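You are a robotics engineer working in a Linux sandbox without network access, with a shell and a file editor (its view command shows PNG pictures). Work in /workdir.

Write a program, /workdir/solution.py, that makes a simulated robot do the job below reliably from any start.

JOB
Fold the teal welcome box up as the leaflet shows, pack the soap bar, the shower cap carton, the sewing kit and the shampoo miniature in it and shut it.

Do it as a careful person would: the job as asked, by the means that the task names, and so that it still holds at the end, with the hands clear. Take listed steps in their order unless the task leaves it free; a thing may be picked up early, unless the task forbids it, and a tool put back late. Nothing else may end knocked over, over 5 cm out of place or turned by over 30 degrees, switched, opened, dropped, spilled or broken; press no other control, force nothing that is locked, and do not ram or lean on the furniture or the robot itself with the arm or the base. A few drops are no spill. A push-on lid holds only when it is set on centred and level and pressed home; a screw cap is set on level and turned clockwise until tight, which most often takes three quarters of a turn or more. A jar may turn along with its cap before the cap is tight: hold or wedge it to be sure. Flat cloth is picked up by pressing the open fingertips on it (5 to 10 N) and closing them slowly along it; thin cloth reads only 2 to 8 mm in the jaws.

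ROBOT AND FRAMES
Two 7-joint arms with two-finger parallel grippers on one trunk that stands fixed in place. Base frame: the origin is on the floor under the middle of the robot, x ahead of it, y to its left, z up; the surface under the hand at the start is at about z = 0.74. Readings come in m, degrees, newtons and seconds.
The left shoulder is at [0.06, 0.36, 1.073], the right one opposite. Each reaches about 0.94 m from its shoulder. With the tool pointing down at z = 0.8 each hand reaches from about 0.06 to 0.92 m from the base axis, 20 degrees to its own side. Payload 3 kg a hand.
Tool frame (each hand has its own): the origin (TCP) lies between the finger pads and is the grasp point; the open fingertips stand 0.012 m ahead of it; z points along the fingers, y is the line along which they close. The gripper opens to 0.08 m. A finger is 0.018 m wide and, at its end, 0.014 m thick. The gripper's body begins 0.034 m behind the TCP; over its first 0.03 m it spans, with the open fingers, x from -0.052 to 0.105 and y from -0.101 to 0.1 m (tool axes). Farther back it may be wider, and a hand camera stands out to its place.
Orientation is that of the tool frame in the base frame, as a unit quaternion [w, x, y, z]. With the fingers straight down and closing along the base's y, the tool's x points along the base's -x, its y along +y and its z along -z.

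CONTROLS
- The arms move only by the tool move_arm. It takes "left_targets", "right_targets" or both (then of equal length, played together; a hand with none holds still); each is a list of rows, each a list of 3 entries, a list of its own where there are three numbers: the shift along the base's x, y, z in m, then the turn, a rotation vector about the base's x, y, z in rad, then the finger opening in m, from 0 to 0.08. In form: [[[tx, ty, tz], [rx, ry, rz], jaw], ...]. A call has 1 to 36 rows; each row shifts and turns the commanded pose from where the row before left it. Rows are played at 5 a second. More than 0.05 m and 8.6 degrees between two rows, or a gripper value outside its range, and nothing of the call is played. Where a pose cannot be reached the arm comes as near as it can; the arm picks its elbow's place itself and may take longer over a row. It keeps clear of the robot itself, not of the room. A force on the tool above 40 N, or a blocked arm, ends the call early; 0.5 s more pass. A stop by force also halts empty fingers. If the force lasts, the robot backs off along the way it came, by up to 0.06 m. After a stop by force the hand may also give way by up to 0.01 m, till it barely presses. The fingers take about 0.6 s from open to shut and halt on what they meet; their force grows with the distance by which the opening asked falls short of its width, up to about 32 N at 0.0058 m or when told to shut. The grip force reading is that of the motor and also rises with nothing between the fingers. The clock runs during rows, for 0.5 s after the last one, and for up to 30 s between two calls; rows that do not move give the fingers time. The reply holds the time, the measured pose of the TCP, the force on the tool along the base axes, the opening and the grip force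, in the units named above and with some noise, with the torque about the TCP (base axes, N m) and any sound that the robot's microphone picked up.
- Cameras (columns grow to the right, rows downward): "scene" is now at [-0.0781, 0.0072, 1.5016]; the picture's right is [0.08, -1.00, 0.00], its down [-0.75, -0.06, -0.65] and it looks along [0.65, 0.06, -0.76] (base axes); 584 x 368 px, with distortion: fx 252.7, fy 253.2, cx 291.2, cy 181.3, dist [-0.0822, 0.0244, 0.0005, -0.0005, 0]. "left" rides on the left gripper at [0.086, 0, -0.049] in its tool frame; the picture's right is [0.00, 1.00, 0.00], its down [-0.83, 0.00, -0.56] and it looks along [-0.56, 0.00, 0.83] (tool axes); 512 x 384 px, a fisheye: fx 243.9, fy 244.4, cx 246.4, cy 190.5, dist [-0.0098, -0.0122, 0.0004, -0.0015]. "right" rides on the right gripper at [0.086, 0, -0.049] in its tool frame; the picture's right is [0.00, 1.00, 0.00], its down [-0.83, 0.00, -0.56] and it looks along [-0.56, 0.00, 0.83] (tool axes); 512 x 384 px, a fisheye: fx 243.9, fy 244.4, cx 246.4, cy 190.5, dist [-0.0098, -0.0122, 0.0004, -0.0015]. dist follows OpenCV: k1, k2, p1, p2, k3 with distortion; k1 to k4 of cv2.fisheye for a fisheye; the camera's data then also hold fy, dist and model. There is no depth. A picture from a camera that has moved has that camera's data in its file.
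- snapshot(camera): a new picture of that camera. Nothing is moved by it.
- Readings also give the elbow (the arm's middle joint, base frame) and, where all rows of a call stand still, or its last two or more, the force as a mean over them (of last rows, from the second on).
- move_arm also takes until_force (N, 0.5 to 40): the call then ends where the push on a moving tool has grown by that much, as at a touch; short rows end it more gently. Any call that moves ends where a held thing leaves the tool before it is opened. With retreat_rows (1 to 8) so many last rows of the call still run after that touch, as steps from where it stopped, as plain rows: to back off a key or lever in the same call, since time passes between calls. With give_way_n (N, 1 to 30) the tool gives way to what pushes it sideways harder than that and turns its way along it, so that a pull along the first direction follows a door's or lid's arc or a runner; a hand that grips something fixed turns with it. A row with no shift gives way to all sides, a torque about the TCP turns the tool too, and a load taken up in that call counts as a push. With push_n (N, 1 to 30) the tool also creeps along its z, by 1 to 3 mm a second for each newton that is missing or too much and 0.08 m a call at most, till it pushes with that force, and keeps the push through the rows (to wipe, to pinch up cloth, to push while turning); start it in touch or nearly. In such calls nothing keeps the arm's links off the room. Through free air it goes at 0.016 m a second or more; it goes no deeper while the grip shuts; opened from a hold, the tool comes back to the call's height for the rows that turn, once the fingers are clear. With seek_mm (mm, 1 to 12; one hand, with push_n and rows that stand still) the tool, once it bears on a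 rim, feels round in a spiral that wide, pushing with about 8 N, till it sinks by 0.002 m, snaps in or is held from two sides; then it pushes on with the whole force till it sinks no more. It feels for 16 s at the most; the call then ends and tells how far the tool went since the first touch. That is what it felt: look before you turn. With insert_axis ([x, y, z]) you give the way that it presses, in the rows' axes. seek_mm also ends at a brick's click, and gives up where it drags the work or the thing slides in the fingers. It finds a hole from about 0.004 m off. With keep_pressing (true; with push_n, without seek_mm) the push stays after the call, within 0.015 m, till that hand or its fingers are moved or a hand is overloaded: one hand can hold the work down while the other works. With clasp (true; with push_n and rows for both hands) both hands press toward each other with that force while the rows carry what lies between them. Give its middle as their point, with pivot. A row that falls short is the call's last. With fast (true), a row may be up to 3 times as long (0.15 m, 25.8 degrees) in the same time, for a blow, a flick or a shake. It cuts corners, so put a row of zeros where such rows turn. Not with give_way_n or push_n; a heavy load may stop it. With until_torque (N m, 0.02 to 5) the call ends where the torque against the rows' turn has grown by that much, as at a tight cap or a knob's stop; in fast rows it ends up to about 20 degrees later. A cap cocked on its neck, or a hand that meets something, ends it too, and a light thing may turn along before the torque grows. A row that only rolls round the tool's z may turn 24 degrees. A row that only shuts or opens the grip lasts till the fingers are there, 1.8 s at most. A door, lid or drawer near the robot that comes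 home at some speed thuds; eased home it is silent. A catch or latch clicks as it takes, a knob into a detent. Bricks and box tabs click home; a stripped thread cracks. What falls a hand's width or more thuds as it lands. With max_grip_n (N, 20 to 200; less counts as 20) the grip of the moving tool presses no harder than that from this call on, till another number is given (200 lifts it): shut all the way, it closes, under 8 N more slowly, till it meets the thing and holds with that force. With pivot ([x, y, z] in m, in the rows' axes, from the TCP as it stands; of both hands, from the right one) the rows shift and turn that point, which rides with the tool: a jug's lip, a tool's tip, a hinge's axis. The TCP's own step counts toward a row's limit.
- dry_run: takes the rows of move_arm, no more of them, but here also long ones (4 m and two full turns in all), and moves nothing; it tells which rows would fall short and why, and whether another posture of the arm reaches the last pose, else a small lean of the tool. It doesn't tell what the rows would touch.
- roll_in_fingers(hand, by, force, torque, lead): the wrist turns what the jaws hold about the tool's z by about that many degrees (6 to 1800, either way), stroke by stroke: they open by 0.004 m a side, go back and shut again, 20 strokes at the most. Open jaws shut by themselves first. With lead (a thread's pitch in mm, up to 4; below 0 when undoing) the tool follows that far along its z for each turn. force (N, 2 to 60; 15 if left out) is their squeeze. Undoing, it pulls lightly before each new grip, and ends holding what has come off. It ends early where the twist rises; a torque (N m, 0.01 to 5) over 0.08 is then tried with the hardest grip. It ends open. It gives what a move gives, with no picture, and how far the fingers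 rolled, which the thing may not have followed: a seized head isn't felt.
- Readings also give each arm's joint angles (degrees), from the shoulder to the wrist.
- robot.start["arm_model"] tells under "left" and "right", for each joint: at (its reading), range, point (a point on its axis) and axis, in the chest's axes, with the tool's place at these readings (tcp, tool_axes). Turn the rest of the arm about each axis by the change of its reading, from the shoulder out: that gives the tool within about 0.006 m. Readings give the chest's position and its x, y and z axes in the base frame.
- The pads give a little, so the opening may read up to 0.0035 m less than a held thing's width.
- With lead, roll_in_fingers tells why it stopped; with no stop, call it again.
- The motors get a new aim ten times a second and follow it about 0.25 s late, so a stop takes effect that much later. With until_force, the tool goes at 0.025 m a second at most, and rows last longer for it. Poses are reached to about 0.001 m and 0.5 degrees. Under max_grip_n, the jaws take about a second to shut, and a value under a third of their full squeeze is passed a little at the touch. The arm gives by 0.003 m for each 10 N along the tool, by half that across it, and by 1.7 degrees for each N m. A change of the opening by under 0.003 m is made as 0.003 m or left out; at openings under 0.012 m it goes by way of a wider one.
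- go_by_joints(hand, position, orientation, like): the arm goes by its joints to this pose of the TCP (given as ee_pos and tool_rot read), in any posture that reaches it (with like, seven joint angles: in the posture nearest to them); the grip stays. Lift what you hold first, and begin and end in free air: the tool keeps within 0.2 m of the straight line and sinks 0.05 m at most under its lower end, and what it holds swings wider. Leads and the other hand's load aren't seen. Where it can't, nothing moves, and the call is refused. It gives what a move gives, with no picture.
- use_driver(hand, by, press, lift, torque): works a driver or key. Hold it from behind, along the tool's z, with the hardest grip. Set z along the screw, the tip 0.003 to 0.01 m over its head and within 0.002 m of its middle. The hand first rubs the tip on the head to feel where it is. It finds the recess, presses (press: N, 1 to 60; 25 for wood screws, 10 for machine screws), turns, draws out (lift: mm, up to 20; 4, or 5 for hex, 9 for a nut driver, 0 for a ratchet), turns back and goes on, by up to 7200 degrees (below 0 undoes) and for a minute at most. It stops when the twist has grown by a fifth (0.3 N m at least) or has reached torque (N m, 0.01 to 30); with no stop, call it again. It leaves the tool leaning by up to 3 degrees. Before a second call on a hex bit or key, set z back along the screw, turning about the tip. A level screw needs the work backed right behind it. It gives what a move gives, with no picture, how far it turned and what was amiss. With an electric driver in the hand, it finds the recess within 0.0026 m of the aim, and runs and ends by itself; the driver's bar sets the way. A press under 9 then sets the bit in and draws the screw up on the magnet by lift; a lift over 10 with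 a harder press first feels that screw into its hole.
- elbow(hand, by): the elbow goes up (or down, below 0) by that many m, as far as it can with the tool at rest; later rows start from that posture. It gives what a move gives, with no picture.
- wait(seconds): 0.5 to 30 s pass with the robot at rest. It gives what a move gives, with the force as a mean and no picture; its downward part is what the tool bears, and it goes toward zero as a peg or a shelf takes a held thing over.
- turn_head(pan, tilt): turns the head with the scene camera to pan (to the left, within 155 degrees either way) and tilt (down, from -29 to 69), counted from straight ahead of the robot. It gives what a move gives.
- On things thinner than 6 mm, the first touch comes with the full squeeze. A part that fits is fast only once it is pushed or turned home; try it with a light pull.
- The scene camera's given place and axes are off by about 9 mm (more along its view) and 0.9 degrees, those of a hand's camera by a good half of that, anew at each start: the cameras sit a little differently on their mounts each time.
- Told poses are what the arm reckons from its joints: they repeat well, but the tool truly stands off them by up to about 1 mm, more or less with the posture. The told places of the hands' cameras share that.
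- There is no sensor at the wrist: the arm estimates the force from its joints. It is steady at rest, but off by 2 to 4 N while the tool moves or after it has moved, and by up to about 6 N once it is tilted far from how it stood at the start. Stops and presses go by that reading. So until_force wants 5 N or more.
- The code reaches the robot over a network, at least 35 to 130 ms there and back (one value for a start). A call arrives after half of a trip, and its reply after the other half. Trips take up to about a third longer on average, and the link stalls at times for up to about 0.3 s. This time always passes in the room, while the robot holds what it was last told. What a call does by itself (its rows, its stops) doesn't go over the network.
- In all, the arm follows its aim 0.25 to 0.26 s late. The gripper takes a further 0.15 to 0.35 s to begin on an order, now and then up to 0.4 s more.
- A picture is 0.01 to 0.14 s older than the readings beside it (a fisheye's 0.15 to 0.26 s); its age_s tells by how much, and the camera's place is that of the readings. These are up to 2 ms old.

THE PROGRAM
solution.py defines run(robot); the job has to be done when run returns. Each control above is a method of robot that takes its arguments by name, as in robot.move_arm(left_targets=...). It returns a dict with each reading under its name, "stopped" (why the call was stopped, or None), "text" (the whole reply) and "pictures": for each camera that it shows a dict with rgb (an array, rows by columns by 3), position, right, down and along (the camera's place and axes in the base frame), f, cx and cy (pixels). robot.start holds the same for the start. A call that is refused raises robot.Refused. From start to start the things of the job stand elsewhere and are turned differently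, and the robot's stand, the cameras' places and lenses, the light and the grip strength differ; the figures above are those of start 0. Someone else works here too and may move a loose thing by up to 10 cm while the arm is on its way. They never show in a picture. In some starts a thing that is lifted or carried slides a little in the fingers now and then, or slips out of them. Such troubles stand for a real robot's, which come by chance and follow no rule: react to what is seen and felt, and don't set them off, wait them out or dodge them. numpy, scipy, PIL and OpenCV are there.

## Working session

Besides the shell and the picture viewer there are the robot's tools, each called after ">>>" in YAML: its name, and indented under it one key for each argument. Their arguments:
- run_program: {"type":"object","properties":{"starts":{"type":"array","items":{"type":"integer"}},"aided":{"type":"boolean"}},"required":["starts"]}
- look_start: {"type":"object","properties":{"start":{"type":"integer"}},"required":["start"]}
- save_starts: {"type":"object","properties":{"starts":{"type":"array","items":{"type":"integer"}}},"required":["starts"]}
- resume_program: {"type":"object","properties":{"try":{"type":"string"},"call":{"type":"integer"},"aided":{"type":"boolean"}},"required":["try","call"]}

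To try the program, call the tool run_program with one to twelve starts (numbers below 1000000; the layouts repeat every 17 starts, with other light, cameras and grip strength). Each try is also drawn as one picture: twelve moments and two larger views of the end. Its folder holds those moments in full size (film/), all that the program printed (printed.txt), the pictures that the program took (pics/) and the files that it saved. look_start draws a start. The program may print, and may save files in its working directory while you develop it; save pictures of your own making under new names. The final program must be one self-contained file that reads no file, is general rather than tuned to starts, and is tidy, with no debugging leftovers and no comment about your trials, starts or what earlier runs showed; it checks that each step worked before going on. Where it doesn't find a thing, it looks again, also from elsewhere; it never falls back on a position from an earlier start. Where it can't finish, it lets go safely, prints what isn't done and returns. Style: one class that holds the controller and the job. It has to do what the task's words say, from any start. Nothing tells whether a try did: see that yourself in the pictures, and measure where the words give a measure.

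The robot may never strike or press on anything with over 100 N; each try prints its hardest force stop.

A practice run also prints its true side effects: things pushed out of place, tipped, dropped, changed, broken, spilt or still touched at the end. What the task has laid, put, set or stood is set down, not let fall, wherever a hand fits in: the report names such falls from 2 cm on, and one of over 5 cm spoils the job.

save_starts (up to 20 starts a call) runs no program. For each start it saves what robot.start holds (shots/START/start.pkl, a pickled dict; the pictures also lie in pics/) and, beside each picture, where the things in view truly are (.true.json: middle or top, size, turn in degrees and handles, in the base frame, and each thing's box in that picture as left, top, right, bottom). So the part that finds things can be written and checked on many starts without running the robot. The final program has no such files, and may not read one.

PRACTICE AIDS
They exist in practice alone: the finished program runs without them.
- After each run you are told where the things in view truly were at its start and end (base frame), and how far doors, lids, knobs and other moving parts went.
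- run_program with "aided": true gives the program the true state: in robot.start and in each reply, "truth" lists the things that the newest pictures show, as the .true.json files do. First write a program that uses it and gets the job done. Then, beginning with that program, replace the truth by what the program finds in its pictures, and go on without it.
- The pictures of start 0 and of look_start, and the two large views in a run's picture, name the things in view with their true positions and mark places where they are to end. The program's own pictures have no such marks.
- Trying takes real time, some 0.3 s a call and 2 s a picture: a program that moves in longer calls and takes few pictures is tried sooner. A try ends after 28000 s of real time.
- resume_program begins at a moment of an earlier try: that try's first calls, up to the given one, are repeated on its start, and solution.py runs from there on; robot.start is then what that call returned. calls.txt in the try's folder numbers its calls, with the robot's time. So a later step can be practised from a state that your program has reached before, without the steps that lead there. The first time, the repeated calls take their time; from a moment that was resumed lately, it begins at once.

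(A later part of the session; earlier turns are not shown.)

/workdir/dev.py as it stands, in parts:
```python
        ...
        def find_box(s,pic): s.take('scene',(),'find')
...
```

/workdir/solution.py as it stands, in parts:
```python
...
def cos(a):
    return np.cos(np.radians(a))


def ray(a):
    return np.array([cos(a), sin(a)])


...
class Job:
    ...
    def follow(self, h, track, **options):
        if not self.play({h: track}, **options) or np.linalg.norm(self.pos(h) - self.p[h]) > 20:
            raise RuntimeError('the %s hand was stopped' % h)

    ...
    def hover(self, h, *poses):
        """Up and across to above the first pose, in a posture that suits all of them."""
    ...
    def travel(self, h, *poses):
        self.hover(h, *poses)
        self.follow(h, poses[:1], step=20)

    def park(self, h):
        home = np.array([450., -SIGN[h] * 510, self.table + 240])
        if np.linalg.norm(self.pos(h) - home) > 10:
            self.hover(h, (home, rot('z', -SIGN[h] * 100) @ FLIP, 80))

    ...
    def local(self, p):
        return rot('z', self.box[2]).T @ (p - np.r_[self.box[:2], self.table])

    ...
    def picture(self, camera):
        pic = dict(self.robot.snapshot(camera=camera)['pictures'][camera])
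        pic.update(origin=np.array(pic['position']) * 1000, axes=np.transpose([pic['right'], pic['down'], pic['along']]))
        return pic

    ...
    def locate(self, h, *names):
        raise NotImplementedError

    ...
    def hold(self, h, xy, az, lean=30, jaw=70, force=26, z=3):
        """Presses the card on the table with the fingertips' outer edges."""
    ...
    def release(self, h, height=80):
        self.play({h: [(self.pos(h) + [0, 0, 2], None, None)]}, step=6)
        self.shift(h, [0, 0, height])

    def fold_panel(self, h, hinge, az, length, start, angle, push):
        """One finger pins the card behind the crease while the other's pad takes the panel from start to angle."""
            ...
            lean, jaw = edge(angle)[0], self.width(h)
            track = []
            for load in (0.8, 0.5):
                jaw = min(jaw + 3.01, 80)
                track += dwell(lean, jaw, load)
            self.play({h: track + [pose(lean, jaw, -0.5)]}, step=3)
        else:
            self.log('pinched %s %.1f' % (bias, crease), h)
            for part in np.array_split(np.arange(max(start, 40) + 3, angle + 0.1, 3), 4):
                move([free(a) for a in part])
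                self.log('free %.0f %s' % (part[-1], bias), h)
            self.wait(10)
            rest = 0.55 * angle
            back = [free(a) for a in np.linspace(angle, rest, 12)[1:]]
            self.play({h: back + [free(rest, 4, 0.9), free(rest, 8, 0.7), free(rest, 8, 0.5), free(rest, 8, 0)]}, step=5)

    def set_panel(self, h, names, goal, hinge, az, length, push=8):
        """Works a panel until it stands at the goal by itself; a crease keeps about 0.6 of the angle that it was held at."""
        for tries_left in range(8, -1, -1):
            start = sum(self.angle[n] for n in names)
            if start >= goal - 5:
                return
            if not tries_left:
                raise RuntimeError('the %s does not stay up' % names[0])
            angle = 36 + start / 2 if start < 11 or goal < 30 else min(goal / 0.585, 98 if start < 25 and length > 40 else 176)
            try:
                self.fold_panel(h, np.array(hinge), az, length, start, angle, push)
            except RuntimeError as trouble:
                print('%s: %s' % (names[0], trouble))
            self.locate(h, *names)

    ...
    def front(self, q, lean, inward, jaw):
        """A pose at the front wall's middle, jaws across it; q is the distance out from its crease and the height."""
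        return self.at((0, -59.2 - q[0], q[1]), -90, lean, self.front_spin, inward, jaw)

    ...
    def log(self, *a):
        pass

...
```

>>> run_program:
  starts: [9,6,16,12,1]
  aided: true

```text
start 9: the program ran to its end; ended at 983 s after 568 calls; force stops 0; side effects: none; picture: runs/077_start9/film.png
truly, at the start (base frame, m): teal welcome box middle [0.556, -0.142, 0.741], turned -161.0 degrees; soap bar middle [0.689, 0.364, 0.752], turned -16.0 degrees; teal welcome box inside top [0.556, -0.143, 0.743], turned -161.0 degrees; shower cap carton middle [0.778, 0.333, 0.752], turned -25.0 degrees; sewing kit middle [0.662, 0.285, 0.752], turned -23.0 degrees; shampoo miniature middle [0.748, 0.254, 0.752], turned -14.0 degrees; teal welcome box back wall middle [0.582, -0.217, 0.741], turned to -0.0 degrees (shut 90.0, open 0.0); teal welcome box left side middle [0.666, -0.103, 0.741], turned to 0.0 degrees (shut 90.0, open 0.0); teal welcome box front wall middle [0.53, -0.066, 0.741], turned to -0.0 degrees (shut 90.0, open 0.0); teal welcome box left back ear middle [0.692, -0.178, 0.741], turned to 0.0 degrees (shut 90.0, open 0.0); teal welcome box lid middle [0.606, -0.287, 0.741], turned to -0.0 degrees (shut 90.0, open 0.0); teal welcome box right side middle [0.445, -0.18, 0.741], turned to 0.0 degrees (shut 90.0, open 0.0); teal welcome box right back ear middle [0.471, -0.255, 0.741], turned to 0.0 degrees (shut 90.0, open 0.0); teal welcome box wall top middle [0.522, -0.044, 0.741], turned to 0.0 degrees (shut 90.0, open 0.0); teal welcome box left lid wing middle [0.708, -0.255, 0.741], turned to 0.0 degrees (shut 90.0, open 0.0); teal welcome box left front ear middle [0.64, -0.026, 0.741], turned to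 -0.0 degrees (shut 90.0, open 0.0)
truly, at the end (base frame, m): teal welcome box middle [0.54, -0.178, 0.742], turned -161.0 degrees; soap bar middle [0.666, 0.295, 0.768], turned -26.0 degrees; teal welcome box inside top [0.541, -0.179, 0.743], turned -161.0 degrees; shower cap carton middle [0.778, 0.333, 0.752], turned -25.0 degrees; sewing kit middle [0.662, 0.284, 0.752], turned -23.0 degrees; shampoo miniature middle [0.748, 0.254, 0.752], turned -14.0 degrees; amenity tray middle [0.719, 0.309, 0.745], turned -20.0 degrees; teal welcome box right lid wing middle [0.505, -0.355, 0.756], turned to 97.4 degrees (shut 90.0, open 0.0); teal welcome box lid flap middle [0.61, -0.383, 0.755], turned to 55.6 degrees (shut 90.0, open 0.0); teal welcome box lid middle [0.59, -0.324, 0.741], turned to 0.0 degrees (shut 90.0, open 0.0); teal welcome box right back ear middle [0.49, -0.256, 0.762], turned to 84.6 degrees (shut 90.0, open 0.0); teal welcome box back wall middle [0.566, -0.253, 0.742], turned to -0.0 degrees (shut 90.0, open 0.0); teal welcome box right side middle [0.449, -0.208, 0.762], turned to 90.6 degrees (shut 90.0, open 0.0); teal welcome box left lid wing middle [0.676, -0.297, 0.756], turned to 97.3 degrees (shut 90.0, open 0.0); teal welcome box front wall middle [0.522, -0.121, 0.762], turned to 89.4 degrees (shut 90.0, open 0.0); teal welcome box wall top middle [0.523, -0.124, 0.783], turned to 79.6 degrees (shut 90.0, open 0.0)
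truly, parts that move: teal welcome box back wall turns from 90 (shut) to 0 (open) degrees: -0 at the start, -0.3 to 1.6 on the way, -0 at the end; teal welcome box left side turns from 90 (shut) to 0 (open) degrees: 0 at the start, 0 to 149.3 on the way, 90.2 at the end; teal welcome box front wall turns from 90 (shut) to 0 (open) degrees: -0 at the start, -0 to 90.7 on the way, 89.4 at the end; teal welcome box left back ear turns from 90 (shut) to 0 (open) degrees: 0 at the start, -40.3 to 143.9 on the way, 85 at the end; teal welcome box lid turns from 90 (shut) to 0 (open) degrees: -0 at the start, -0 to 0.2 on the way, 0 at the end; teal welcome box right side turns from 90 (shut) to 0 (open) degrees: 0 at the start, 0 to 154.3 on the way, 90.6 at the end; teal welcome box right back ear turns from 90 (shut) to 0 (open) degrees: 0 at the start, -58.8 to 143.4 on the way, 84.6 at the end; teal welcome box wall top turns from 90 (shut) to 0 (open) degrees: 0 at the start, -0.2 to 98.7 on the way, 79.6 at the end

start 6: the program ran to its end; ended at 759 s after 435 calls; force stops 1, the hardest at 40 N; side effects: none; picture: runs/077_start6/film.png
truly, at the start (base frame, m): teal welcome box middle [0.572, -0.337, 0.741], turned -147.0 degrees; soap bar middle [0.609, 0.032, 0.752], turned -156.0 degrees; teal welcome box inside top [0.573, -0.338, 0.743], turned -147.0 degrees; shower cap carton middle [0.521, -0.001, 0.752], turned -165.0 degrees; sewing kit middle [0.58, 0.111, 0.752], turned -163.0 degrees; shampoo miniature middle [0.493, 0.08, 0.752], turned -154.0 degrees; teal welcome box right back ear middle [0.516, -0.466, 0.741], turned to 0.0 degrees (shut 90.0, open 0.0); teal welcome box right side middle [0.473, -0.4, 0.741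], turned to 0.0 degrees (shut 90.0, open 0.0); teal welcome box back wall middle [0.615, -0.404, 0.741], turned to -0.0 degrees (shut 90.0, open 0.0); teal welcome box right lid wing middle [0.566, -0.527, 0.741], turned to 0.0 degrees (shut 90.0, open 0.0); teal welcome box right front ear middle [0.43, -0.331, 0.741], turned to -0.0 degrees (shut 90.0, open 0.0); teal welcome box lid middle [0.655, -0.467, 0.741], turned to -0.0 degrees (shut 90.0, open 0.0); teal welcome box front wall middle [0.529, -0.27, 0.741], turned to -0.0 degrees (shut 90.0, open 0.0); teal welcome box wall top middle [0.516, -0.25, 0.741], turned to 0.0 degrees (shut 90.0, open 0.0); teal welcome box inner wall middle [0.503, -0.23, 0.741], turned to 0.0 degrees (shut 90.0, open 0.0); teal welcome box lid flap middle [0.693, -0.526, 0.741], turned to -0.0 degrees (shut 90.0, open 0.0)
truly, at the end (base frame, m): teal welcome box middle [0.54, -0.236, 0.742], turned -160.0 degrees; soap bar middle [0.61, 0.029, 0.752], turned -154.0 degrees; teal welcome box inside top [0.541, -0.237, 0.743], turned -160.0 degrees; shower cap carton middle [0.524, -0.008, 0.752], turned -163.0 degrees; sewing kit middle [0.578, 0.106, 0.752], turned -161.0 degrees; shampoo miniature middle [0.493, 0.071, 0.752], turned -152.0 degrees; teal welcome box right front ear middle [0.453, -0.207, 0.763], turned to 87.5 degrees (shut 90.0, open 0.0); teal welcome box right side middle [0.449, -0.269, 0.762], turned to 87.4 degrees (shut 90.0, open 0.0); teal welcome box right back ear middle [0.491, -0.315, 0.763], turned to 86.3 degrees (shut 90.0, open 0.0); teal welcome box front wall middle [0.513, -0.161, 0.742], turned to 0.0 degrees (shut 90.0, open 0.0); teal welcome box inner wall middle [0.5, -0.126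, 0.762], turned to -0.2 degrees (shut 90.0, open 0.0); teal welcome box left front ear middle [0.588, -0.157, 0.764], turned to 86.8 degrees (shut 90.0, open 0.0); teal welcome box wall top middle [0.505, -0.139, 0.744], turned to 51.0 degrees (shut 90.0, open 0.0); teal welcome box back wall middle [0.568, -0.31, 0.742], turned to 1.3 degrees (shut 90.0, open 0.0); teal welcome box left back ear middle [0.63, -0.264, 0.763], turned to 85.3 degrees (shut 90.0, open 0.0); teal welcome box left side middle [0.632, -0.202, 0.762], turned to 85.9 degrees (shut 90.0, open 0.0)
truly, parts that move: teal welcome box right back ear turns from 90 (shut) to 0 (open) degrees: 0 at the start, -56.4 to 145.8 on the way, 86.3 at the end; teal welcome box right side turns from 90 (shut) to 0 (open) degrees: 0 at the start, 0 to 153.6 on the way, 87.4 at the end; teal welcome box back wall turns from 90 (shut) to 0 (open) degrees: -0 at the start, -0.1 to 1.3 on the way, 1.3 at the end; teal welcome box right lid wing turns from 90 (shut) to 0 (open) degrees: 0 at the start, 0 to 0.1 on the way, 0.1 at the end; teal welcome box right front ear turns from 90 (shut) to 0 (open) degrees: -0 at the start, -56.5 to 147.3 on the way, 87.5 at the end; teal welcome box lid turns from 90 (shut) to 0 (open) degrees: -0 at the start, -0 to 0.2 on the way, 0.2 at the end; teal welcome box front wall turns from 90 (shut) to 0 (open) degrees: -0 at the start, -0.4 to 0.2 on the way, 0 at the end; teal welcome box wall top turns from 90 (shut) to 0 (open) degrees: 0 at the start, -0.2 to 51.1 on the way, 51 at the end

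start 16: the program ran to its end; ended at 759 s after 446 calls; force stops 1, the hardest at 40 N; side effects: none; picture: runs/077_start16/film.png
truly, at the start (base frame, m): teal welcome box middle [0.417, -0.292, 0.741], turned -151.0 degrees; soap bar middle [0.509, 0.055, 0.752], turned 101.0 degrees; teal welcome box inside top [0.418, -0.293, 0.743], turned -151.0 degrees; shower cap carton middle [0.496, 0.148, 0.752], turned 92.0 degrees; sewing kit middle [0.592, 0.066, 0.752], turned 94.0 degrees; shampoo miniature middle [0.581, 0.157, 0.752], turned 103.0 degrees; teal welcome box left side middle [0.52, -0.235, 0.741], turned to 0.0 degrees (shut 90.0, open 0.0); teal welcome box left back ear middle [0.558, -0.304, 0.741], turned to 0.0 degrees (shut 90.0, open 0.0); amenity tray middle [0.545, 0.107, 0.745], turned 97.0 degrees; teal welcome box left front ear middle [0.48, -0.164, 0.741], turned to -0.0 degrees (shut 90.0, open 0.0); teal welcome box left lid wing middle [0.587, -0.377, 0.741], turned to 0.0 degrees (shut 90.0, open 0.0); teal welcome box back wall middle [0.456, -0.362, 0.741], turned to -0.0 degrees (shut 90.0, open 0.0); teal welcome box front wall middle [0.378, -0.222, 0.741], turned to -0.0 degrees (shut 90.0, open 0.0); teal welcome box wall top middle [0.367, -0.201, 0.741], turned to 0.0 degrees (shut 90.0, open 0.0); teal welcome box lid middle [0.493, -0.427, 0.741], turned to -0.0 degrees (shut 90.0, open 0.0); box leaflet middle [0.842, -0.21, 0.873], turned -101.0 degrees
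truly, at the end (base frame, m): teal welcome box middle [0.508, -0.203, 0.742], turned -160.0 degrees; soap bar middle [0.509, 0.055, 0.752], turned 101.0 degrees; teal welcome box inside top [0.509, -0.205, 0.743], turned -160.0 degrees; shower cap carton middle [0.496, 0.148, 0.752], turned 92.0 degrees; sewing kit middle [0.592, 0.066, 0.752], turned 94.0 degrees; shampoo miniature middle [0.581, 0.157, 0.752], turned 103.0 degrees; teal welcome box right front ear middle [0.421, -0.174, 0.763], turned to 86.5 degrees (shut 90.0, open 0.0); teal welcome box right side middle [0.417, -0.237, 0.762], turned to 87.4 degrees (shut 90.0, open 0.0); teal welcome box right back ear middle [0.459, -0.283, 0.763], turned to 84.9 degrees (shut 90.0, open 0.0); teal welcome box inner wall middle [0.468, -0.094, 0.763], turned to -0.1 degrees (shut 90.0, open 0.0); teal welcome box front wall middle [0.481, -0.129, 0.742], turned to 0.6 degrees (shut 90.0, open 0.0); teal welcome box left front ear middle [0.556, -0.125, 0.763], turned to 86.8 degrees (shut 90.0, open 0.0); teal welcome box wall top middle [0.473, -0.107, 0.745], turned to 51.2 degrees (shut 90.0, open 0.0); teal welcome box back wall middle [0.536, -0.278, 0.742], turned to 1.0 degrees (shut 90.0, open 0.0); teal welcome box left back ear middle [0.598, -0.232, 0.763], turned to 85.3 degrees (shut 90.0, open 0.0); teal welcome box left side middle [0.6, -0.17, 0.762], turned to 87.0 degrees (shut 90.0, open 0.0)
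truly, parts that move: teal welcome box left side turns from 90 (shut) to 0 (open) degrees: 0 at the start, 0 to 154.6 on the way, 87 at the end; teal welcome box left back ear turns from 90 (shut) to 0 (open) degrees: 0 at the start, -59.6 to 144.3 on the way, 85.3 at the end; teal welcome box left front ear turns from 90 (shut) to 0 (open) degrees: -0 at the start, -59.6 to 146.9 on the way, 86.8 at the end; teal welcome box left lid wing turns from 90 (shut) to 0 (open) degrees: 0 at the start, 0 to 0.1 on the way, 0.1 at the end; teal welcome box back wall turns from 90 (shut) to 0 (open) degrees: -0 at the start, -0.1 to 1 on the way, 1 at the end; teal welcome box front wall turns from 90 (shut) to 0 (open) degrees: -0 at the start, -0.2 to 0.6 on the way, 0.6 at the end; teal welcome box wall top turns from 90 (shut) to 0 (open) degrees: 0 at the start, -0.2 to 51.3 on the way, 51.2 at the end; teal welcome box lid turns from 90 (shut) to 0 (open) degrees: -0 at the start, -0 to 0.2 on the way, 0.2 at the end

start 12: the program ran to its end; ended at 653 s after 379 calls; force stops 0; side effects: none; picture: runs/077_start12/film.png
truly, at the start (base frame, m): teal welcome box middle [0.598, -0.271, 0.742], turned -42.0 degrees; soap bar middle [0.651, 0.206, 0.752], turned -94.0 degrees; teal welcome box inside top [0.599, -0.27, 0.743], turned -42.0 degrees; shower cap carton middle [0.639, 0.112, 0.752], turned -103.0 degrees; sewing kit middle [0.568, 0.216, 0.752], turned -101.0 degrees; shampoo miniature middle [0.555, 0.125, 0.752], turned -92.0 degrees; teal welcome box left front ear middle [0.456, -0.252, 0.742], turned to -0.0 degrees (shut 90.0, open 0.0); teal welcome box front wall middle [0.544, -0.33, 0.742], turned to -0.0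 degrees (shut 90.0, open 0.0); teal welcome box wall top middle [0.528, -0.348, 0.742], turned to 0.0 degrees (shut 90.0, open 0.0); teal welcome box left side middle [0.511, -0.192, 0.742], turned to 0.0 degrees (shut 90.0, open 0.0); teal welcome box inner wall middle [0.512, -0.365, 0.742], turned to 0.0 degrees (shut 90.0, open 0.0); amenity tray middle [0.603, 0.165, 0.745], turned -98.0 degrees; teal welcome box left back ear middle [0.565, -0.134, 0.741], turned to 0.0 degrees (shut 90.0, open 0.0); teal welcome box back wall middle [0.651, -0.212, 0.741], turned to 0.0 degrees (shut 90.0, open 0.0); teal welcome box right front ear middle [0.629, -0.41, 0.742], turned to -0.0 degrees (shut 90.0, open 0.0); teal welcome box right side middle [0.684, -0.35, 0.742], turned to 0.0 degrees (shut 90.0, open 0.0)
truly, at the end (base frame, m): teal welcome box middle [0.547, -0.187, 0.742], turned -160.0 degrees; soap bar middle [0.651, 0.206, 0.752], turned -94.0 degrees; teal welcome box inside top [0.547, -0.188, 0.743], turned -160.0 degrees; shower cap carton middle [0.639, 0.112, 0.752], turned -103.0 degrees; sewing kit middle [0.568, 0.216, 0.752], turned -101.0 degrees; shampoo miniature middle [0.555, 0.125, 0.752], turned -92.0 degrees; teal welcome box right front ear middle [0.46, -0.157, 0.763], turned to 87.3 degrees (shut 90.0, open 0.0); teal welcome box right side middle [0.455, -0.22, 0.762], turned to 87.9 degrees (shut 90.0, open 0.0); teal welcome box right back ear middle [0.497, -0.266, 0.763], turned to 85.4 degrees (shut 90.0, open 0.0); teal welcome box inner wall middle [0.507, -0.077, 0.763], turned to -0.2 degrees (shut 90.0, open 0.0); teal welcome box front wall middle [0.52, -0.112, 0.742], turned to 0.6 degrees (shut 90.0, open 0.0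); teal welcome box wall top middle [0.512, -0.09, 0.745], turned to 50.7 degrees (shut 90.0, open 0.0); teal welcome box left front ear middle [0.595, -0.108, 0.763], turned to 85.7 degrees (shut 90.0, open 0.0); teal welcome box back wall middle [0.574, -0.262, 0.742], turned to 0.6 degrees (shut 90.0, open 0.0); teal welcome box left back ear middle [0.636, -0.216, 0.763], turned to 85.2 degrees (shut 90.0, open 0.0); teal welcome box left side middle [0.638, -0.154, 0.762], turned to 87.6 degrees (shut 90.0, open 0.0)
truly, parts that move: teal welcome box left front ear turns from 90 (shut) to 0 (open) degrees: -0 at the start, -59.6 to 144.7 on the way, 85.7 at the end; teal welcome box front wall turns from 90 (shut) to 0 (open) degrees: -0 at the start, -0.1 to 0.6 on the way, 0.6 at the end; teal welcome box wall top turns from 90 (shut) to 0 (open) degrees: 0 at the start, -0.2 to 50.8 on the way, 50.7 at the end; teal welcome box left side turns from 90 (shut) to 0 (open) degrees: 0 at the start, 0 to 154.6 on the way, 87.6 at the end; teal welcome box inner wall turns from 90 (shut) to 0 (open) degrees: 0 at the start, -1.3 to 14.4 on the way, -0.2 at the end; teal welcome box left back ear turns from 90 (shut) to 0 (open) degrees: 0 at the start, -59.6 to 144.5 on the way, 85.2 at the end; teal welcome box back wall turns from 90 (shut) to 0 (open) degrees: 0 at the start, -0.1 to 0.6 on the way, 0.6 at the end; teal welcome box right front ear turns from 90 (shut) to 0 (open) degrees: -0 at the start, -59.5 to 147.4 on the way, 87.3 at the end

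start 1: the program ran to its end; ended at 722 s after 409 calls; force stops 0; side effects: none; picture: runs/077_start1/film.png
truly, at the start (base frame, m): teal welcome box middle [0.646, -0.239, 0.741], turned 21.0 degrees; soap bar middle [0.66, 0.212, 0.752], turned 107.0 degrees; teal welcome box inside top [0.646, -0.238, 0.743], turned 21.0 degrees; shower cap carton middle [0.639, 0.303, 0.752], turned 98.0 degrees; sewing kit middle [0.742, 0.231, 0.752], turned 100.0 degrees; shampoo miniature middle [0.722, 0.321, 0.752], turned 109.0 degrees; teal welcome box back wall middle [0.618, -0.165, 0.741], turned to -0.0 degrees (shut 90.0, open 0.0); teal welcome box lid middle [0.591, -0.095, 0.741], turned to -0.0 degrees (shut 90.0, open 0.0); teal welcome box left back ear middle [0.509, -0.207, 0.741], turned to 0.0 degrees (shut 90.0, open 0.0); teal welcome box right back ear middle [0.727, -0.124, 0.741], turned to 0.0 degrees (shut 90.0, open 0.0); teal welcome box left lid wing middle [0.49, -0.131, 0.741], turned to 0.0 degrees (shut 90.0, open 0.0); teal welcome box right lid wing middle [0.69, -0.055, 0.741], turned to 0.0 degrees (shut 90.0, open 0.0); teal welcome box lid flap middle [0.566, -0.03, 0.741], turned to -0.0 degrees (shut 90.0, open 0.0); teal welcome box left side middle [0.537, -0.281, 0.741], turned to 0.0 degrees (shut 90.0, open 0.0); teal welcome box right side middle [0.756, -0.198, 0.741], turned to 0.0 degrees (shut 90.0, open 0.0); teal welcome box front wall middle [0.675, -0.314, 0.741], turned to -0.0 degrees (shut 90.0, open 0.0)
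truly, at the end (base frame, m): teal welcome box middle [0.535, -0.198, 0.741], turned -159.0 degrees; soap bar middle [0.66, 0.212, 0.752], turned 107.0 degrees; teal welcome box inside top [0.536, -0.199, 0.743], turned -159.0 degrees; shower cap carton middle [0.639, 0.303, 0.752], turned 98.0 degrees; sewing kit middle [0.742, 0.231, 0.752], turned 100.0 degrees; shampoo miniature middle [0.722, 0.321, 0.752], turned 109.0 degrees; teal welcome box right front ear middle [0.448, -0.171, 0.764], turned to 87.6 degrees (shut 90.0, open 0.0); teal welcome box right side middle [0.444, -0.233, 0.762], turned to 86.4 degrees (shut 90.0, open 0.0); teal welcome box right back ear middle [0.487, -0.278, 0.763], turned to 85.4 degrees (shut 90.0, open 0.0); teal welcome box inner wall middle [0.493, -0.089, 0.763], turned to -0.2 degrees (shut 90.0, open 0.0); teal welcome box front wall middle [0.507, -0.123, 0.742], turned to 0.0 degrees (shut 90.0, open 0.0); teal welcome box left front ear middle [0.583, -0.117, 0.765], turned to 85.7 degrees (shut 90.0, open 0.0); teal welcome box wall top middle [0.499, -0.102, 0.744], turned to 51.4 degrees (shut 90.0, open 0.0); teal welcome box back wall middle [0.564, -0.272, 0.742], turned to 1.6 degrees (shut 90.0, open 0.0); teal welcome box left back ear middle [0.627, -0.224, 0.765], turned to 85.0 degrees (shut 90.0, open 0.0); teal welcome box left side middle [0.628, -0.162, 0.762], turned to 82.6 degrees (shut 90.0, open 0.0)
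truly, parts that move: teal welcome box back wall turns from 90 (shut) to 0 (open) degrees: -0 at the start, -0.1 to 1.6 on the way, 1.6 at the end; teal welcome box lid turns from 90 (shut) to 0 (open) degrees: -0 at the start, -0 to 0.2 on the way, 0.2 at the end; teal welcome box left back ear turns from 90 (shut) to 0 (open) degrees: 0 at the start, -26.9 to 144.7 on the way, 85 at the end; teal welcome box right back ear turns from 90 (shut) to 0 (open) degrees: 0 at the start, -46.3 to 144.3 on the way, 85.4 at the end; teal welcome box left lid wing turns from 90 (shut) to 0 (open) degrees: 0 at the start, 0 to 0.1 on the way, 0.1 at the end; teal welcome box right lid wing turns from 90 (shut) to 0 (open) degrees: 0 at the start, 0 to 0.1 on the way, 0.1 at the end; teal welcome box lid flap turns from 90 (shut) to 0 (open) degrees: -0 at the start, -0 to -0 on the way, 0 at the end; teal welcome box left side turns from 90 (shut) to 0 (open) degrees: 0 at the start, 0 to 145.6 on the way, 82.6 at the end
```

```bash
cd /workdir; sed -n '/== fold_ears/,$p' runs/077_start9/log.txt | grep -vE "^#[0-9]+ (free|pinched)" | cut -c1-150; for s in 6 16 12 1; do echo "--- $s"; sed -n '/== roll_front/,$p' runs/077_start$s/log.txt | cut -c1-170; done
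```

```text
== fold_ears #193
   posture #209 ['fold_ears', 'fold_ear'] right [ -2.  -5.  11. 165.   5.  12.  -5.] room 9 [ -8.  -5.  18. 165.   8.  12.  -8.]
   unseen left back ear
#219 locate lbe,rbe  | 540,-191,-160 LS=84 RS=88 rbe=85
   unseen right front ear
#247 locate lfe,rfe  | 540,-191,-160 lfe=85 lbe=85
== roll_front #247
#270 locate IW,WT 7 7 6 5 11 10 8 5 | 540,-192,-160 WT=6
#294 locate IW,WT 8 7 6 5 13 12 10 8 6 | 540,-192,-160 WT=11
#318 locate IW,WT 7 5 13 12 9 8 5 9 6 | 541,-192,-160 WT=18
#335 up L [  0.3 -45.5  60.5] F[-1 -3  2] w13.0 g0 | 541,-192,-160 lfe=94 rfe=90 FW=91 WT=48 IW=7
#337 flat L [  0.2 -39.6  45.8] F[-1  1  5] w13.3 g1 | 541,-192,-160 lfe=98 WT=77 IW=11
#339 pinch 86 L [  0.1 -51.3  46.9] F[-1  2  3] w42.5 g1 | 541,-192,-160 lfe=89 FW=84 WT=82 IW=9
#341 pinch 92 L [ -0.  -50.8  41.1] F[-2  1  4] w45.6 g0 | 541,-192,-160 lfe=91 FW=87 WT=84
#343 pinch 105 L [  0.3 -46.7  35.3] F[-2  2  5] w39.7 g0 | 541,-192,-160 rfe=92 FW=89 WT=93
#345 pinch 120 L [ -0.3 -44.5  29.1] F[-1  1  7] w36.6 g0 | 541,-192,-160 RS=90 WT=98 IW=15
#352 pinch 135 L [ -0.4 -45.2  22.7] F[-1  1  8] w33.2 g1 | 540,-191,-160 LS=90 rfe=90 FW=90 IW=28
#354 pinch 142 L [ -0.2 -45.3  16.8] F[-1  1  6] w33.5 g2 | 540,-191,-160 IW=37
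#361 shut L [ -0.1 -55.8   8.1] F[-1 -1  7] w16.1 g16 | 540,-190,-160 WT=73 IW=96
#366 again L [ -0.5 -56.3  11.5] F[0 0 0] w9.3 g20 | 541,-192,-160 WT=72 IW=108
#368 push 6 L [ -0.6 -55.7  11.5] F[ 0 -3 10] w9.3 g21 | 542,-193,-160 
#370 push 5 L [ -0.7 -55.   11.2] F[ 0 -3 11] w9.6 g20 | 542,-193,-160 WT=76 IW=104
   ! #371 heard: click, click
#372 push 4 L [ -1.  -54.8  10.8] F[ 0 -4 13] w10.9 g19 | 543,-194,-160 WT=80 IW=101
#378 locate FW,WT,IW  | 541,-192,-160 IW=99
== raise_lid_rim #380
#383 locate   | 541,-192,-160 
   unseen left lid wing
#410 locate lw 8 7 6 5 12 10 9 7 | 538,-193,-161 
#441 locate lw 3 2 6 5 3 3 | 537,-193,-161 lw=97
#466 locate rw 8 7 7 6 15 14 13 10 | 539,-193,-160 rw=12
#497 locate rw 8 6 5 3 10 8 | 543,-192,-161 rw=97
   unseen lid flap
#524 locate FLAP 8 7 6 6 15 13 12 11 | 543,-187,-161 
#553 locate FLAP 6 5 4 3 7 5 | 540,-178,-162 FLAP=56
== pack #555
#558 soap bar [0.689, 0.364, 0.752] -16.0 0
#563 soap bar [0.689, 0.364, 0.752] -16.0 0
#567 grasp L [-311.6 -467.8    9.7] F[0 1 2] w36.3 g18 | 540,-178,-162 
   ! #568 stopped in row 8 (left hand): the held thing left the tool; the commanded pose is now the measured one
RuntimeError('the left hand was stopped') [('<module>', 2), ('pack', 661), ('pack_item', 647), ('follow', 152)]
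end #568 982.5 real 1442
--- 6
== roll_front #275
#298 locate IW,WT 6 5 10 10 9 8 7 5 | 540,-236,-160 WT=5
#322 locate IW,WT 8 7 7 6 12 11 10 9 7 | 540,-236,-160 WT=9
#346 locate IW,WT 6 4 11 9 8 6 11 10 8 | 540,-236,-160 WT=14
#370 locate IW,WT 4 10 8 7 6 10 8 6 10 | 540,-236,-160 WT=21
#388 up L [ -0.5 -45.3  59.5] F[-2 -1  0] w13.3 g0 | 540,-236,-160 rfe=88 WT=51
#390 flat L [ -0.1 -39.8  42.6] F[ 1 -1 -1] w13.3 g0 | 540,-236,-160 
#392 pinch 86 L [  0.1 -52.1  44.6] F[ 1 -1 -2] w42.3 g0 | 540,-236,-160 
#394 pinch 92 L [ -0.4 -50.5  38.6] F[ 2 -2 -2] w45.3 g0 | 540,-236,-160 
#396 pinch 105 L [ -0.2 -46.5  32.2] F[ 1 -2 -1] w39.3 g0 | 540,-236,-160 
#398 pinch 120 L [  0.1 -44.6  25. ] F[ 0  0 -1] w36.3 g0 | 540,-236,-160 
#405 pinch 135 L [ -0.5 -45.4  18.5] F[ 2 -1  0] w33.4 g0 | 540,-236,-160 
#407 pinch 142 L [  0.1 -45.9  13.9] F[ 1 -1 -1] w33.4 g0 | 540,-236,-160 
#414 shut L [ -0.1 -56.    4.8] F[1 0 0] w0.0 g16 | 540,-236,-160 
#419 again L [ -0.1 -55.6  11.6] F[ 1 -1 -2] w0.0 g18 | 540,-236,-160 
#421 push 6 L [  0.1 -56.    6.1] F[ 1 -2 -1] w0.0 g17 | 540,-236,-160 
#423 push 5 L [ -0.3 -55.7   4.7] F[ 1 -1 -2] w0.0 g17 | 540,-236,-160 
#425 push 4 L [  0.4 -56.4   4.1] F[ 0  0 -1] w0.0 g18 | 540,-236,-160 
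#427 push 3 L [ -0.2 -55.5   4.7] F[1 0 3] w0.0 g17 | 541,-236,-160 
#429 push 2 L [ -0.3 -55.5   5. ] F[1 0 3] w0.0 g17 | 541,-236,-160 
#435 locate FW,WT,IW  | 540,-236,-160 
RuntimeError('the tabs did not lock') [('<module>', 2), ('roll_front', 600)]
end #435 758.3 real 1083
--- 16
== roll_front #311
#334 locate IW,WT 9 8 7 6 13 11 9 7 | 508,-203,-160 WT=6
#358 locate IW,WT 9 8 7 6 4 12 10 8 6 | 508,-203,-160 WT=11
#382 locate IW,WT 9 7 5 13 10 7 6 11 8 | 508,-204,-160 WT=17
#399 up L [  0.2 -45.1  59.8] F[ 1 -1  0] w12.9 g0 | 509,-204,-160 rfe=86 WT=51
#401 flat L [  0.3 -40.7  43.4] F[ 0 -2  0] w12.9 g0 | 509,-204,-160 
#403 pinch 86 L [  0.2 -52.5  44.6] F[ 1 -1  0] w42.8 g0 | 509,-204,-160 
#405 pinch 92 L [  0.3 -51.3  38.9] F[1 0 0] w45.9 g0 | 509,-204,-160 
#407 pinch 105 L [  0.5 -47.   32.7] F[ 1 -2  1] w41.0 g0 | 509,-204,-160 
#409 pinch 120 L [  0.5 -45.6  25.4] F[0 0 1] w36.9 g0 | 509,-204,-160 
#416 pinch 135 L [  0.2 -46.4  18.6] F[ 0  0 -1] w33.0 g0 | 509,-204,-160 
#418 pinch 142 L [ -0.2 -45.4  13.7] F[ 1  0 -1] w33.0 g0 | 509,-204,-160 
#425 shut L [  0.3 -56.    5.3] F[0 1 0] w0.0 g25 | 509,-204,-160 
#430 again L [ -0.6 -56.1  11.8] F[0 0 1] w0.0 g7 | 509,-204,-160 
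#432 push 6 L [ -0.1 -56.3   5.7] F[ 0 -1  1] w0.0 g7 | 509,-204,-160 
#434 push 5 L [  0.1 -56.4   4.7] F[0 0 2] w0.0 g7 | 509,-204,-160 
#436 push 4 L [ -0.2 -55.6   5.1] F[0 0 4] w0.0 g7 | 509,-204,-160 
#438 push 3 L [ -0.4 -55.5   5.6] F[-1  1  7] w0.0 g6 | 509,-204,-160 
#440 push 2 L [ -0.3 -55.6   6. ] F[0 0 8] w0.0 g7 | 509,-204,-160 
#446 locate FW,WT,IW  | 508,-203,-160 
RuntimeError('the tabs did not lock') [('<module>', 2), ('roll_front', 600)]
end #446 758.6 real 1076
--- 12
== roll_front #243
#266 locate IW,WT 6 6 11 10 9 8 7 6 | 547,-187,-160 WT=6
#290 locate IW,WT 5 5 10 10 9 8 7 5 10 | 547,-187,-160 WT=10
#314 locate IW,WT 8 7 6 10 9 6 11 9 8 | 547,-187,-160 WT=16
#332 up L [  1.  -45.3  59.7] F[-1 -2 -1] w13.2 g0 | 546,-187,-160 rfe=87 WT=51
#334 flat L [  0.2 -40.   42.9] F[0 0 0] w13.2 g0 | 546,-187,-160 
#336 pinch 86 L [  0.3 -51.5  44.3] F[-1  0 -2] w42.1 g0 | 546,-187,-160 
#338 pinch 92 L [  0.1 -50.6  38.7] F[ 0 -1 -2] w45.1 g0 | 546,-187,-160 
#340 pinch 105 L [  0.1 -46.9  32.5] F[ 0 -1 -1] w40.2 g0 | 546,-187,-160 
#342 pinch 120 L [ -0.1 -45.3  25.1] F[ 0 -2 -1] w37.0 g0 | 546,-187,-160 
#349 pinch 135 L [  0.  -45.5  18.1] F[1 0 0] w33.2 g0 | 547,-187,-160 
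#351 pinch 142 L [  0.3 -45.6  13.3] F[ 0 -1 -1] w33.2 g0 | 547,-187,-160 
#358 shut L [  0.3 -56.4   5.3] F[ 2  1 -1] w0.0 g17 | 547,-187,-160 
#363 again L [  0.3 -56.4  11.9] F[ 2  1 -3] w0.0 g17 | 547,-187,-160 
#365 push 6 L [  0.6 -56.2   6.2] F[ 0  0 -1] w0.0 g18 | 547,-187,-160 
#367 push 5 L [  0.3 -56.3   4.7] F[ 1  0 -1] w0.0 g17 | 547,-187,-160 
#369 push 4 L [ -0.1 -56.    5. ] F[0 1 1] w0.0 g17 | 547,-187,-160 
#371 push 3 L [ -0.4 -55.5   5.4] F[ 0 -3  5] w0.0 g18 | 547,-187,-160 
#373 push 2 L [ -0.4 -55.5   5.8] F[ 1 -1  7] w0.0 g17 | 547,-187,-160 
#379 locate FW,WT,IW  | 547,-187,-160 
RuntimeError('the tabs did not lock') [('<module>', 2), ('roll_front', 600)]
end #379 652.6 real 928
--- 1
== roll_front #275
#298 locate IW,WT 8 7 6 5 12 11 9 7 | 534,-197,-159 WT=5
#322 locate IW,WT 9 8 7 6 5 15 12 10 9 | 534,-197,-159 WT=9
#346 locate IW,WT 8 7 5 12 10 8 6 12 8 | 535,-198,-159 WT=15
#362 up L [ -0.  -44.8  59.4] F[ 1 -3  1] w13.2 g0 | 535,-198,-159 rfe=88 WT=52 BW=2
#364 flat L [ -0.1 -40.7  42.3] F[-1 -1  1] w13.2 g0 | 535,-198,-159 
#366 pinch 86 L [  0.  -51.9  44.3] F[0 0 0] w42.4 g0 | 535,-198,-159 
#368 pinch 92 L [  0.5 -50.5  38.5] F[ 0 -3  0] w45.2 g0 | 535,-198,-159 
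#370 pinch 105 L [  0.7 -46.5  32.2] F[-1 -3  1] w39.2 g0 | 535,-198,-159 
#372 pinch 120 L [  0.1 -44.8  25.3] F[-1 -3  1] w36.4 g0 | 535,-198,-159 
#379 pinch 135 L [  0.6 -45.1  18.6] F[ 0 -2  1] w33.2 g0 | 535,-198,-159 
#381 pinch 142 L [  0.5 -45.3  12.9] F[ 1 -1  1] w33.2 g0 | 535,-198,-159 
#388 shut L [ -0.2 -55.6   4.7] F[0 1 2] w0.0 g16 | 535,-198,-159 
#393 again L [ -0.1 -55.8  11.3] F[ 1 -4 -2] w0.0 g0 | 535,-198,-159 
#395 push 6 L [ -0.  -55.5   5.9] F[-1 -1  2] w0.0 g0 | 535,-198,-159 
#397 push 5 L [  0.6 -55.9   4.5] F[ 0 -2  0] w0.0 g0 | 535,-198,-159 
#399 push 4 L [  0.5 -55.3   4. ] F[ 1 -1  2] w0.0 g0 | 535,-198,-159 
#401 push 3 L [  0.  -55.3   4.6] F[ 2 -2  5] w0.0 g0 | 535,-198,-159 
#403 push 2 L [ -0.1 -55.    5.1] F[ 0 -1  5] w0.0 g0 | 535,-198,-159 
#409 locate FW,WT,IW  | 535,-198,-159 
RuntimeError('the tabs did not lock') [('<module>', 2), ('roll_front', 600)]
end #409 721.4 real 1007
```

```bash
cd /workdir; for s in 9 6 16 12 1; do echo "--- $s"; sed -n '1,/== fold_ears/p' runs/077_start$s/log.txt | grep -E "locate [LR]S |!|side" | cut -c1-100; done; sed -n '1,/== fold_ears/p' runs/077_start16/log.txt | grep -vE "posture|cal " | cut -c1-130 | head -24
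```

```text
--- 9
== raise_sides #14
#39 locate LS 12 11 10 9 8 6 15 12 | 551,-143,-161 LS=15
#68 locate LS 1 6 5 4 2 5 | 549,-143,-161 LS=57
#87 locate LS  | 545,-145,-160 LS=89 lfe=-19 lbe=-19
#121 locate RS 7 6 5 11 10 9 7 6 | 584,-189,-160 RS=13
#150 locate RS 1 7 5 4 2 7 | 585,-189,-160 RS=58
#169 locate RS  | 586,-188,-160 RS=92 rfe=-32 rbe=-32
--- 6
== raise_sides #14
#39 locate LS 13 12 11 11 10 8 7 6 | 569,-339,-147 LS=15
#70 locate LS 3 2 7 6 5 4 | 567,-341,-147 LS=59
#89 locate LS  | 563,-342,-147 LS=91
#125 locate RS 10 9 9 7 7 6 11 10 | 539,-249,-160 RS=14
   ! #140 stopped in row 5 (right hand): the force on the tool passed its limit at 40 N (the reading
right side: the right hand was stopped
#144 locate RS 8 5 4 3 | 547,-246,-160 RS=16
#175 locate RS 6 5 3 9 8 6 | 548,-246,-160 RS=58
#194 locate RS  | 550,-245,-160 RS=91
--- 16
== raise_sides #14
#37 locate LS 5 13 12 11 10 9 7 5 | 413,-295,-151 LS=14
#66 locate LS 2 8 6 4 2 7 | 395,-308,-149 LS=43
   ! #76 right hand out of reach, approached as far as the arm can: row 8 (row 8: joint 6 at its end
left side: the right hand was stopped
#80 locate LS  | 368,-330,-147 LS=49
   ! #90 right hand out of reach, approached as far as the arm can: row 2 (row 2: joint 6 at its end
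left side: the right hand was stopped
#94 locate LS  | 350,-349,-145 LS=51
   ! #106 stopped in row 8 (right hand): the force on the tool passed its limit at 40 N (the reading
left side: the right hand was stopped
#110 locate LS  | 331,-365,-142 LS=77 lfe=-7 lbe=-7
#129 locate LS  | 329,-366,-143 LS=92 lfe=-32 lbe=-32
   posture #131 ['raise_sides', 'slide'] right [ -1.  -9.  11. 165.   4.  23.  58.] room 9 [ -1.  -9
#163 locate RS 6 5 14 13 12 10 8 7 | 504,-203,-161 RS=12
#194 locate RS 11 10 8 5 0 0 | 504,-202,-160 
#225 locate RS 9 6 4 3 1 8 | 505,-203,-160 RS=58
#244 locate RS  | 507,-202,-160 RS=92 rfe=-32 rbe=-32
--- 12
== raise_sides #14
#39 locate LS 11 10 9 8 7 8 6 11 | 599,-275,-41 LS=12
#70 locate LS 5 4 3 2 6 6 | 600,-275,-42 LS=59
#89 locate LS  | 600,-276,-41 LS=92 lfe=-32 lbe=-32
#124 locate RS 6 4 11 10 9 7 6 12 | 544,-188,-160 RS=13
#155 locate RS 8 6 5 4 3 6 | 544,-188,-160 RS=58
#174 locate RS  | 547,-187,-160 RS=92 rfe=-32 rbe=-32
--- 1
== raise_sides #14
right side: the edge slipped off the pad
#35 locate RS 6 6 5 13 12 10 8 0 | 642,-241,21 RS=9
#59 locate RS 5 8 7 6 12 10 7 4 9 | 637,-243,20 RS=24
#86 locate RS 2 7 4 2 | 635,-244,20 RS=59
#105 locate RS  | 630,-245,19 RS=90 rbe=-23
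left side: the edge slipped off the pad
#138 locate LS 8 8 6 12 11 9 7 0 | 542,-192,-159 LS=8
#162 locate LS 5 12 11 9 7 6 9 7 4 | 538,-194,-159 LS=23
#189 locate LS 3 7 5 3 | 538,-194,-159 LS=57
#208 locate LS  | 534,-196,-159 LS=87 lfe=-11 lbe=-11
== survey #0
#5 find   | 417,-292,-151 
== raise_sides #14
#37 locate LS 5 13 12 11 10 9 7 5 | 413,-295,-151 LS=14
#52 pinched [ -1.7  -2.  -10.9] 47.2 R [-95.5   0.4  10.1] F[-3  1 18] w70.4 g7 | 413,-295,-150 LS=38
#54 free 55 [ -1.7  -1.8 -10.3] R [-91.8   0.5  15. ] F[-4 -1 21] w65.5 g4 | 413,-295,-150 LS=54
#56 free 70 [-1.7 -1.6 -9.8] R [-86.2   0.4  19. ] F[-5 -2 21] w58.1 g0 | 413,-295,-150 LS=72
#58 free 85 [ -2.1  -1.6 -10.6] R [-82.4   0.5  20.2] F[-2 -1 14] w50.8 g0 | 413,-295,-150 LS=86
#60 free 97 [ -2.6  -1.8 -12.3] R [-81.9   2.   19.4] F[ 1  0 10] w43.7 g1 | 396,-308,-149 LS=58
#66 locate LS 2 8 6 4 2 7 | 395,-308,-149 LS=43
#71 pinched [-1.2 -0.7 -8.6] 51.8 R [-98.2  -0.3  10. ] F[ 3  0 13] w79.6 g0 | 395,-308,-149 
#73 free 73 [-1.2 -0.6 -8.8] R [-87.    0.2  17.2] F[-4 -1 17] w61.2 g0 | 395,-308,-149 LS=70
#75 free 100 [ -2.   -0.6 -10.1] R [-79.6   0.5  18.2] F[ 2 -3 12] w46.1 g1 | 395,-309,-149 LS=96
   ! #76 right hand out of reach, approached as far as the arm can: row 8 (row 8: joint 6 at its end (1 is at the shoulder); short
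left side: the right hand was stopped
#80 locate LS  | 368,-330,-147 LS=49
#85 pinched [-0.9 -0.3 -8.8] 55.0 R [-94.2  -0.2  11.8] F[ 0 -1 13] w79.6 g0 | 368,-330,-147 
#87 free 76 [-0.7  0.1 -8.5] R [-85.   -0.1  17.3] F[-7 -3 19] w62.7 g0 | 369,-330,-147 LS=75
#89 free 103 [ -1.3  -0.3 -11.5] R [-78.4   1.9  19.4] F[2 0 0] w45.9 g0 | 350,-348,-145 LS=55
   ! #90 right hand out of reach, approached as far as the arm can: row 2 (row 2: joint 6 at its end (1 is at the shoulder); short
left side: the right hand was stopped
#94 locate LS  | 350,-349,-145 LS=51
#99 pinched [-0.5 -0.6 -7.8] 55.9 R [-93.2   0.5  12. ] F[-1  1 16] w79.2 g0 | 350,-349,-145 
#101 free 78 [-0.5 -0.3 -7.9] R [-83.   -0.   17.4] F[-5 -2 18] w62.4 g0 | 350,-349,-145 LS=76
```

```bash
cd /workdir; sed -i 's/angle = 36 + start \/ 2 if start < 11 or goal < 30 else min(goal \/ 0.585, /angle = 38 if start < 5 else min(goal \/ 0.585 + 12 * (len(names) - 1), /' solution.py; grep -n "angle = 38" solution.py; cp exp.py exp_all.py
cat > exp.py <<'E'
import os
N=int(os.getcwd().split('start')[-1]) if 'start' in os.getcwd() else 26
V={26:0,14:0,43:1,4:1,21:2,7:2}[N]
j.park('right'); j.park('left'); j.find_box(j.picture('scene'))
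j.front_spin = min((90, -90), key=lambda spin: cos(j.box[2] - 90 + spin))
j.hold('right',(0,140),90)
h='left'
if V==0:
    while j.angle['wall top']<14:
        try: j.fold_panel(h,np.array((0,-100.2)),-90,45.8,0,40,8)
        except RuntimeError as e: print(e)
        j.locate(h,'inner wall','wall top')
else: j.set_panel(h, ['inner wall', 'wall top'], 40, (0, -100.2), -90, 45.8)
psi=j.angle['wall top']+j.angle['inner wall']
j.release('right'); j.hover('left', j.front((110, 130), 6, 0, 13))
def face(wall, top, bend, s):
    return [0, 1.5] + 41 * ray(wall) + 6.9 * ray(wall + top) + s * ray(wall + bend) + 1.5 * ray(wall + bend - 90)
def behind(wall, bend, lean, lift, gap=0, inward=20.5, jaw=13):
    q = face(wall, max(bend / 2, bend - 14), bend, 38.9) - 6 * ray(max(90, wall + bend)) + gap * ray(wall) + [0, lift]
    return j.front(q, lean, inward, jaw)
j.hold('right', (0, 88), 90)
if V==0:
    rise = [behind(*row) for row in ((0, 16, 6, 0, 10),(0, 20, 6, 0), (3,27,6,0),(6, 34, 6, 0),(11,38,7,2), (16, 42, 8, 4),(23,44,9,6.5), (30, 46, 10, 9),(37,47,11,10), (45, 48, 12, 12), (60, 50, 15, 12),(75, 50, 18, 8), (88, 50, 20, 2), (92, 55, 22, 0))]
else:
    def tip(wall,more,over,lean,gap=0):
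        b=psi+more; q=face(wall,psi+more*0.55,b,38.9)-over*ray(max(90-lean,wall+b))+[gap,0]
        return j.front(q,lean,-20,40) if V==1 else j.front(q+[3*over/15,0],lean,20.5,13)
    rise=[tip(*r) for r in ((0,0,14,12,10),(0,0,14,12),(6,10,13,12),(14,18,12,12),(25,16,10,12),(35,15,9,12),(45,14,8,12),(60,12,8,15),(75,12,8,18),(88,12,8,20),(92,14,8,22))]
j.travel(h,*rise[::3])
for k,p in enumerate(rise[1:]):
    j.follow(h,[p],step=5); j.log('rise %d plan %s'%(k,j.local(p[0]+p[1]@[0,0,11.7])),h)
E
sed -i 's/^                self.log(.free.*$//; s/^            self.log(.pinched.*$//' solution.py; python - <<'E'
s=open('/workdir/solution.py').read()
s=s.replace("for a in part])\n\n","for a in part])\n").replace("        else:\n\n            for part","        else:\n            for part")
open('/workdir/solution.py','w').write(s)
E
timeout 100 python fake.py 9 | tail -3
```

```text
418:            angle = 38 if start < 5 else min(goal / 0.585 + 12 * (len(names) - 1), 98 if start < 25 and length > 40 else 176)
#72 rise 12 plan [ -0.  -45.3  59. ] L [ -0.  -45.3  59. ] F[ 0  0 25] w13.0 g10 | 556,-142,-161 
end #72 0.0 real 0
```

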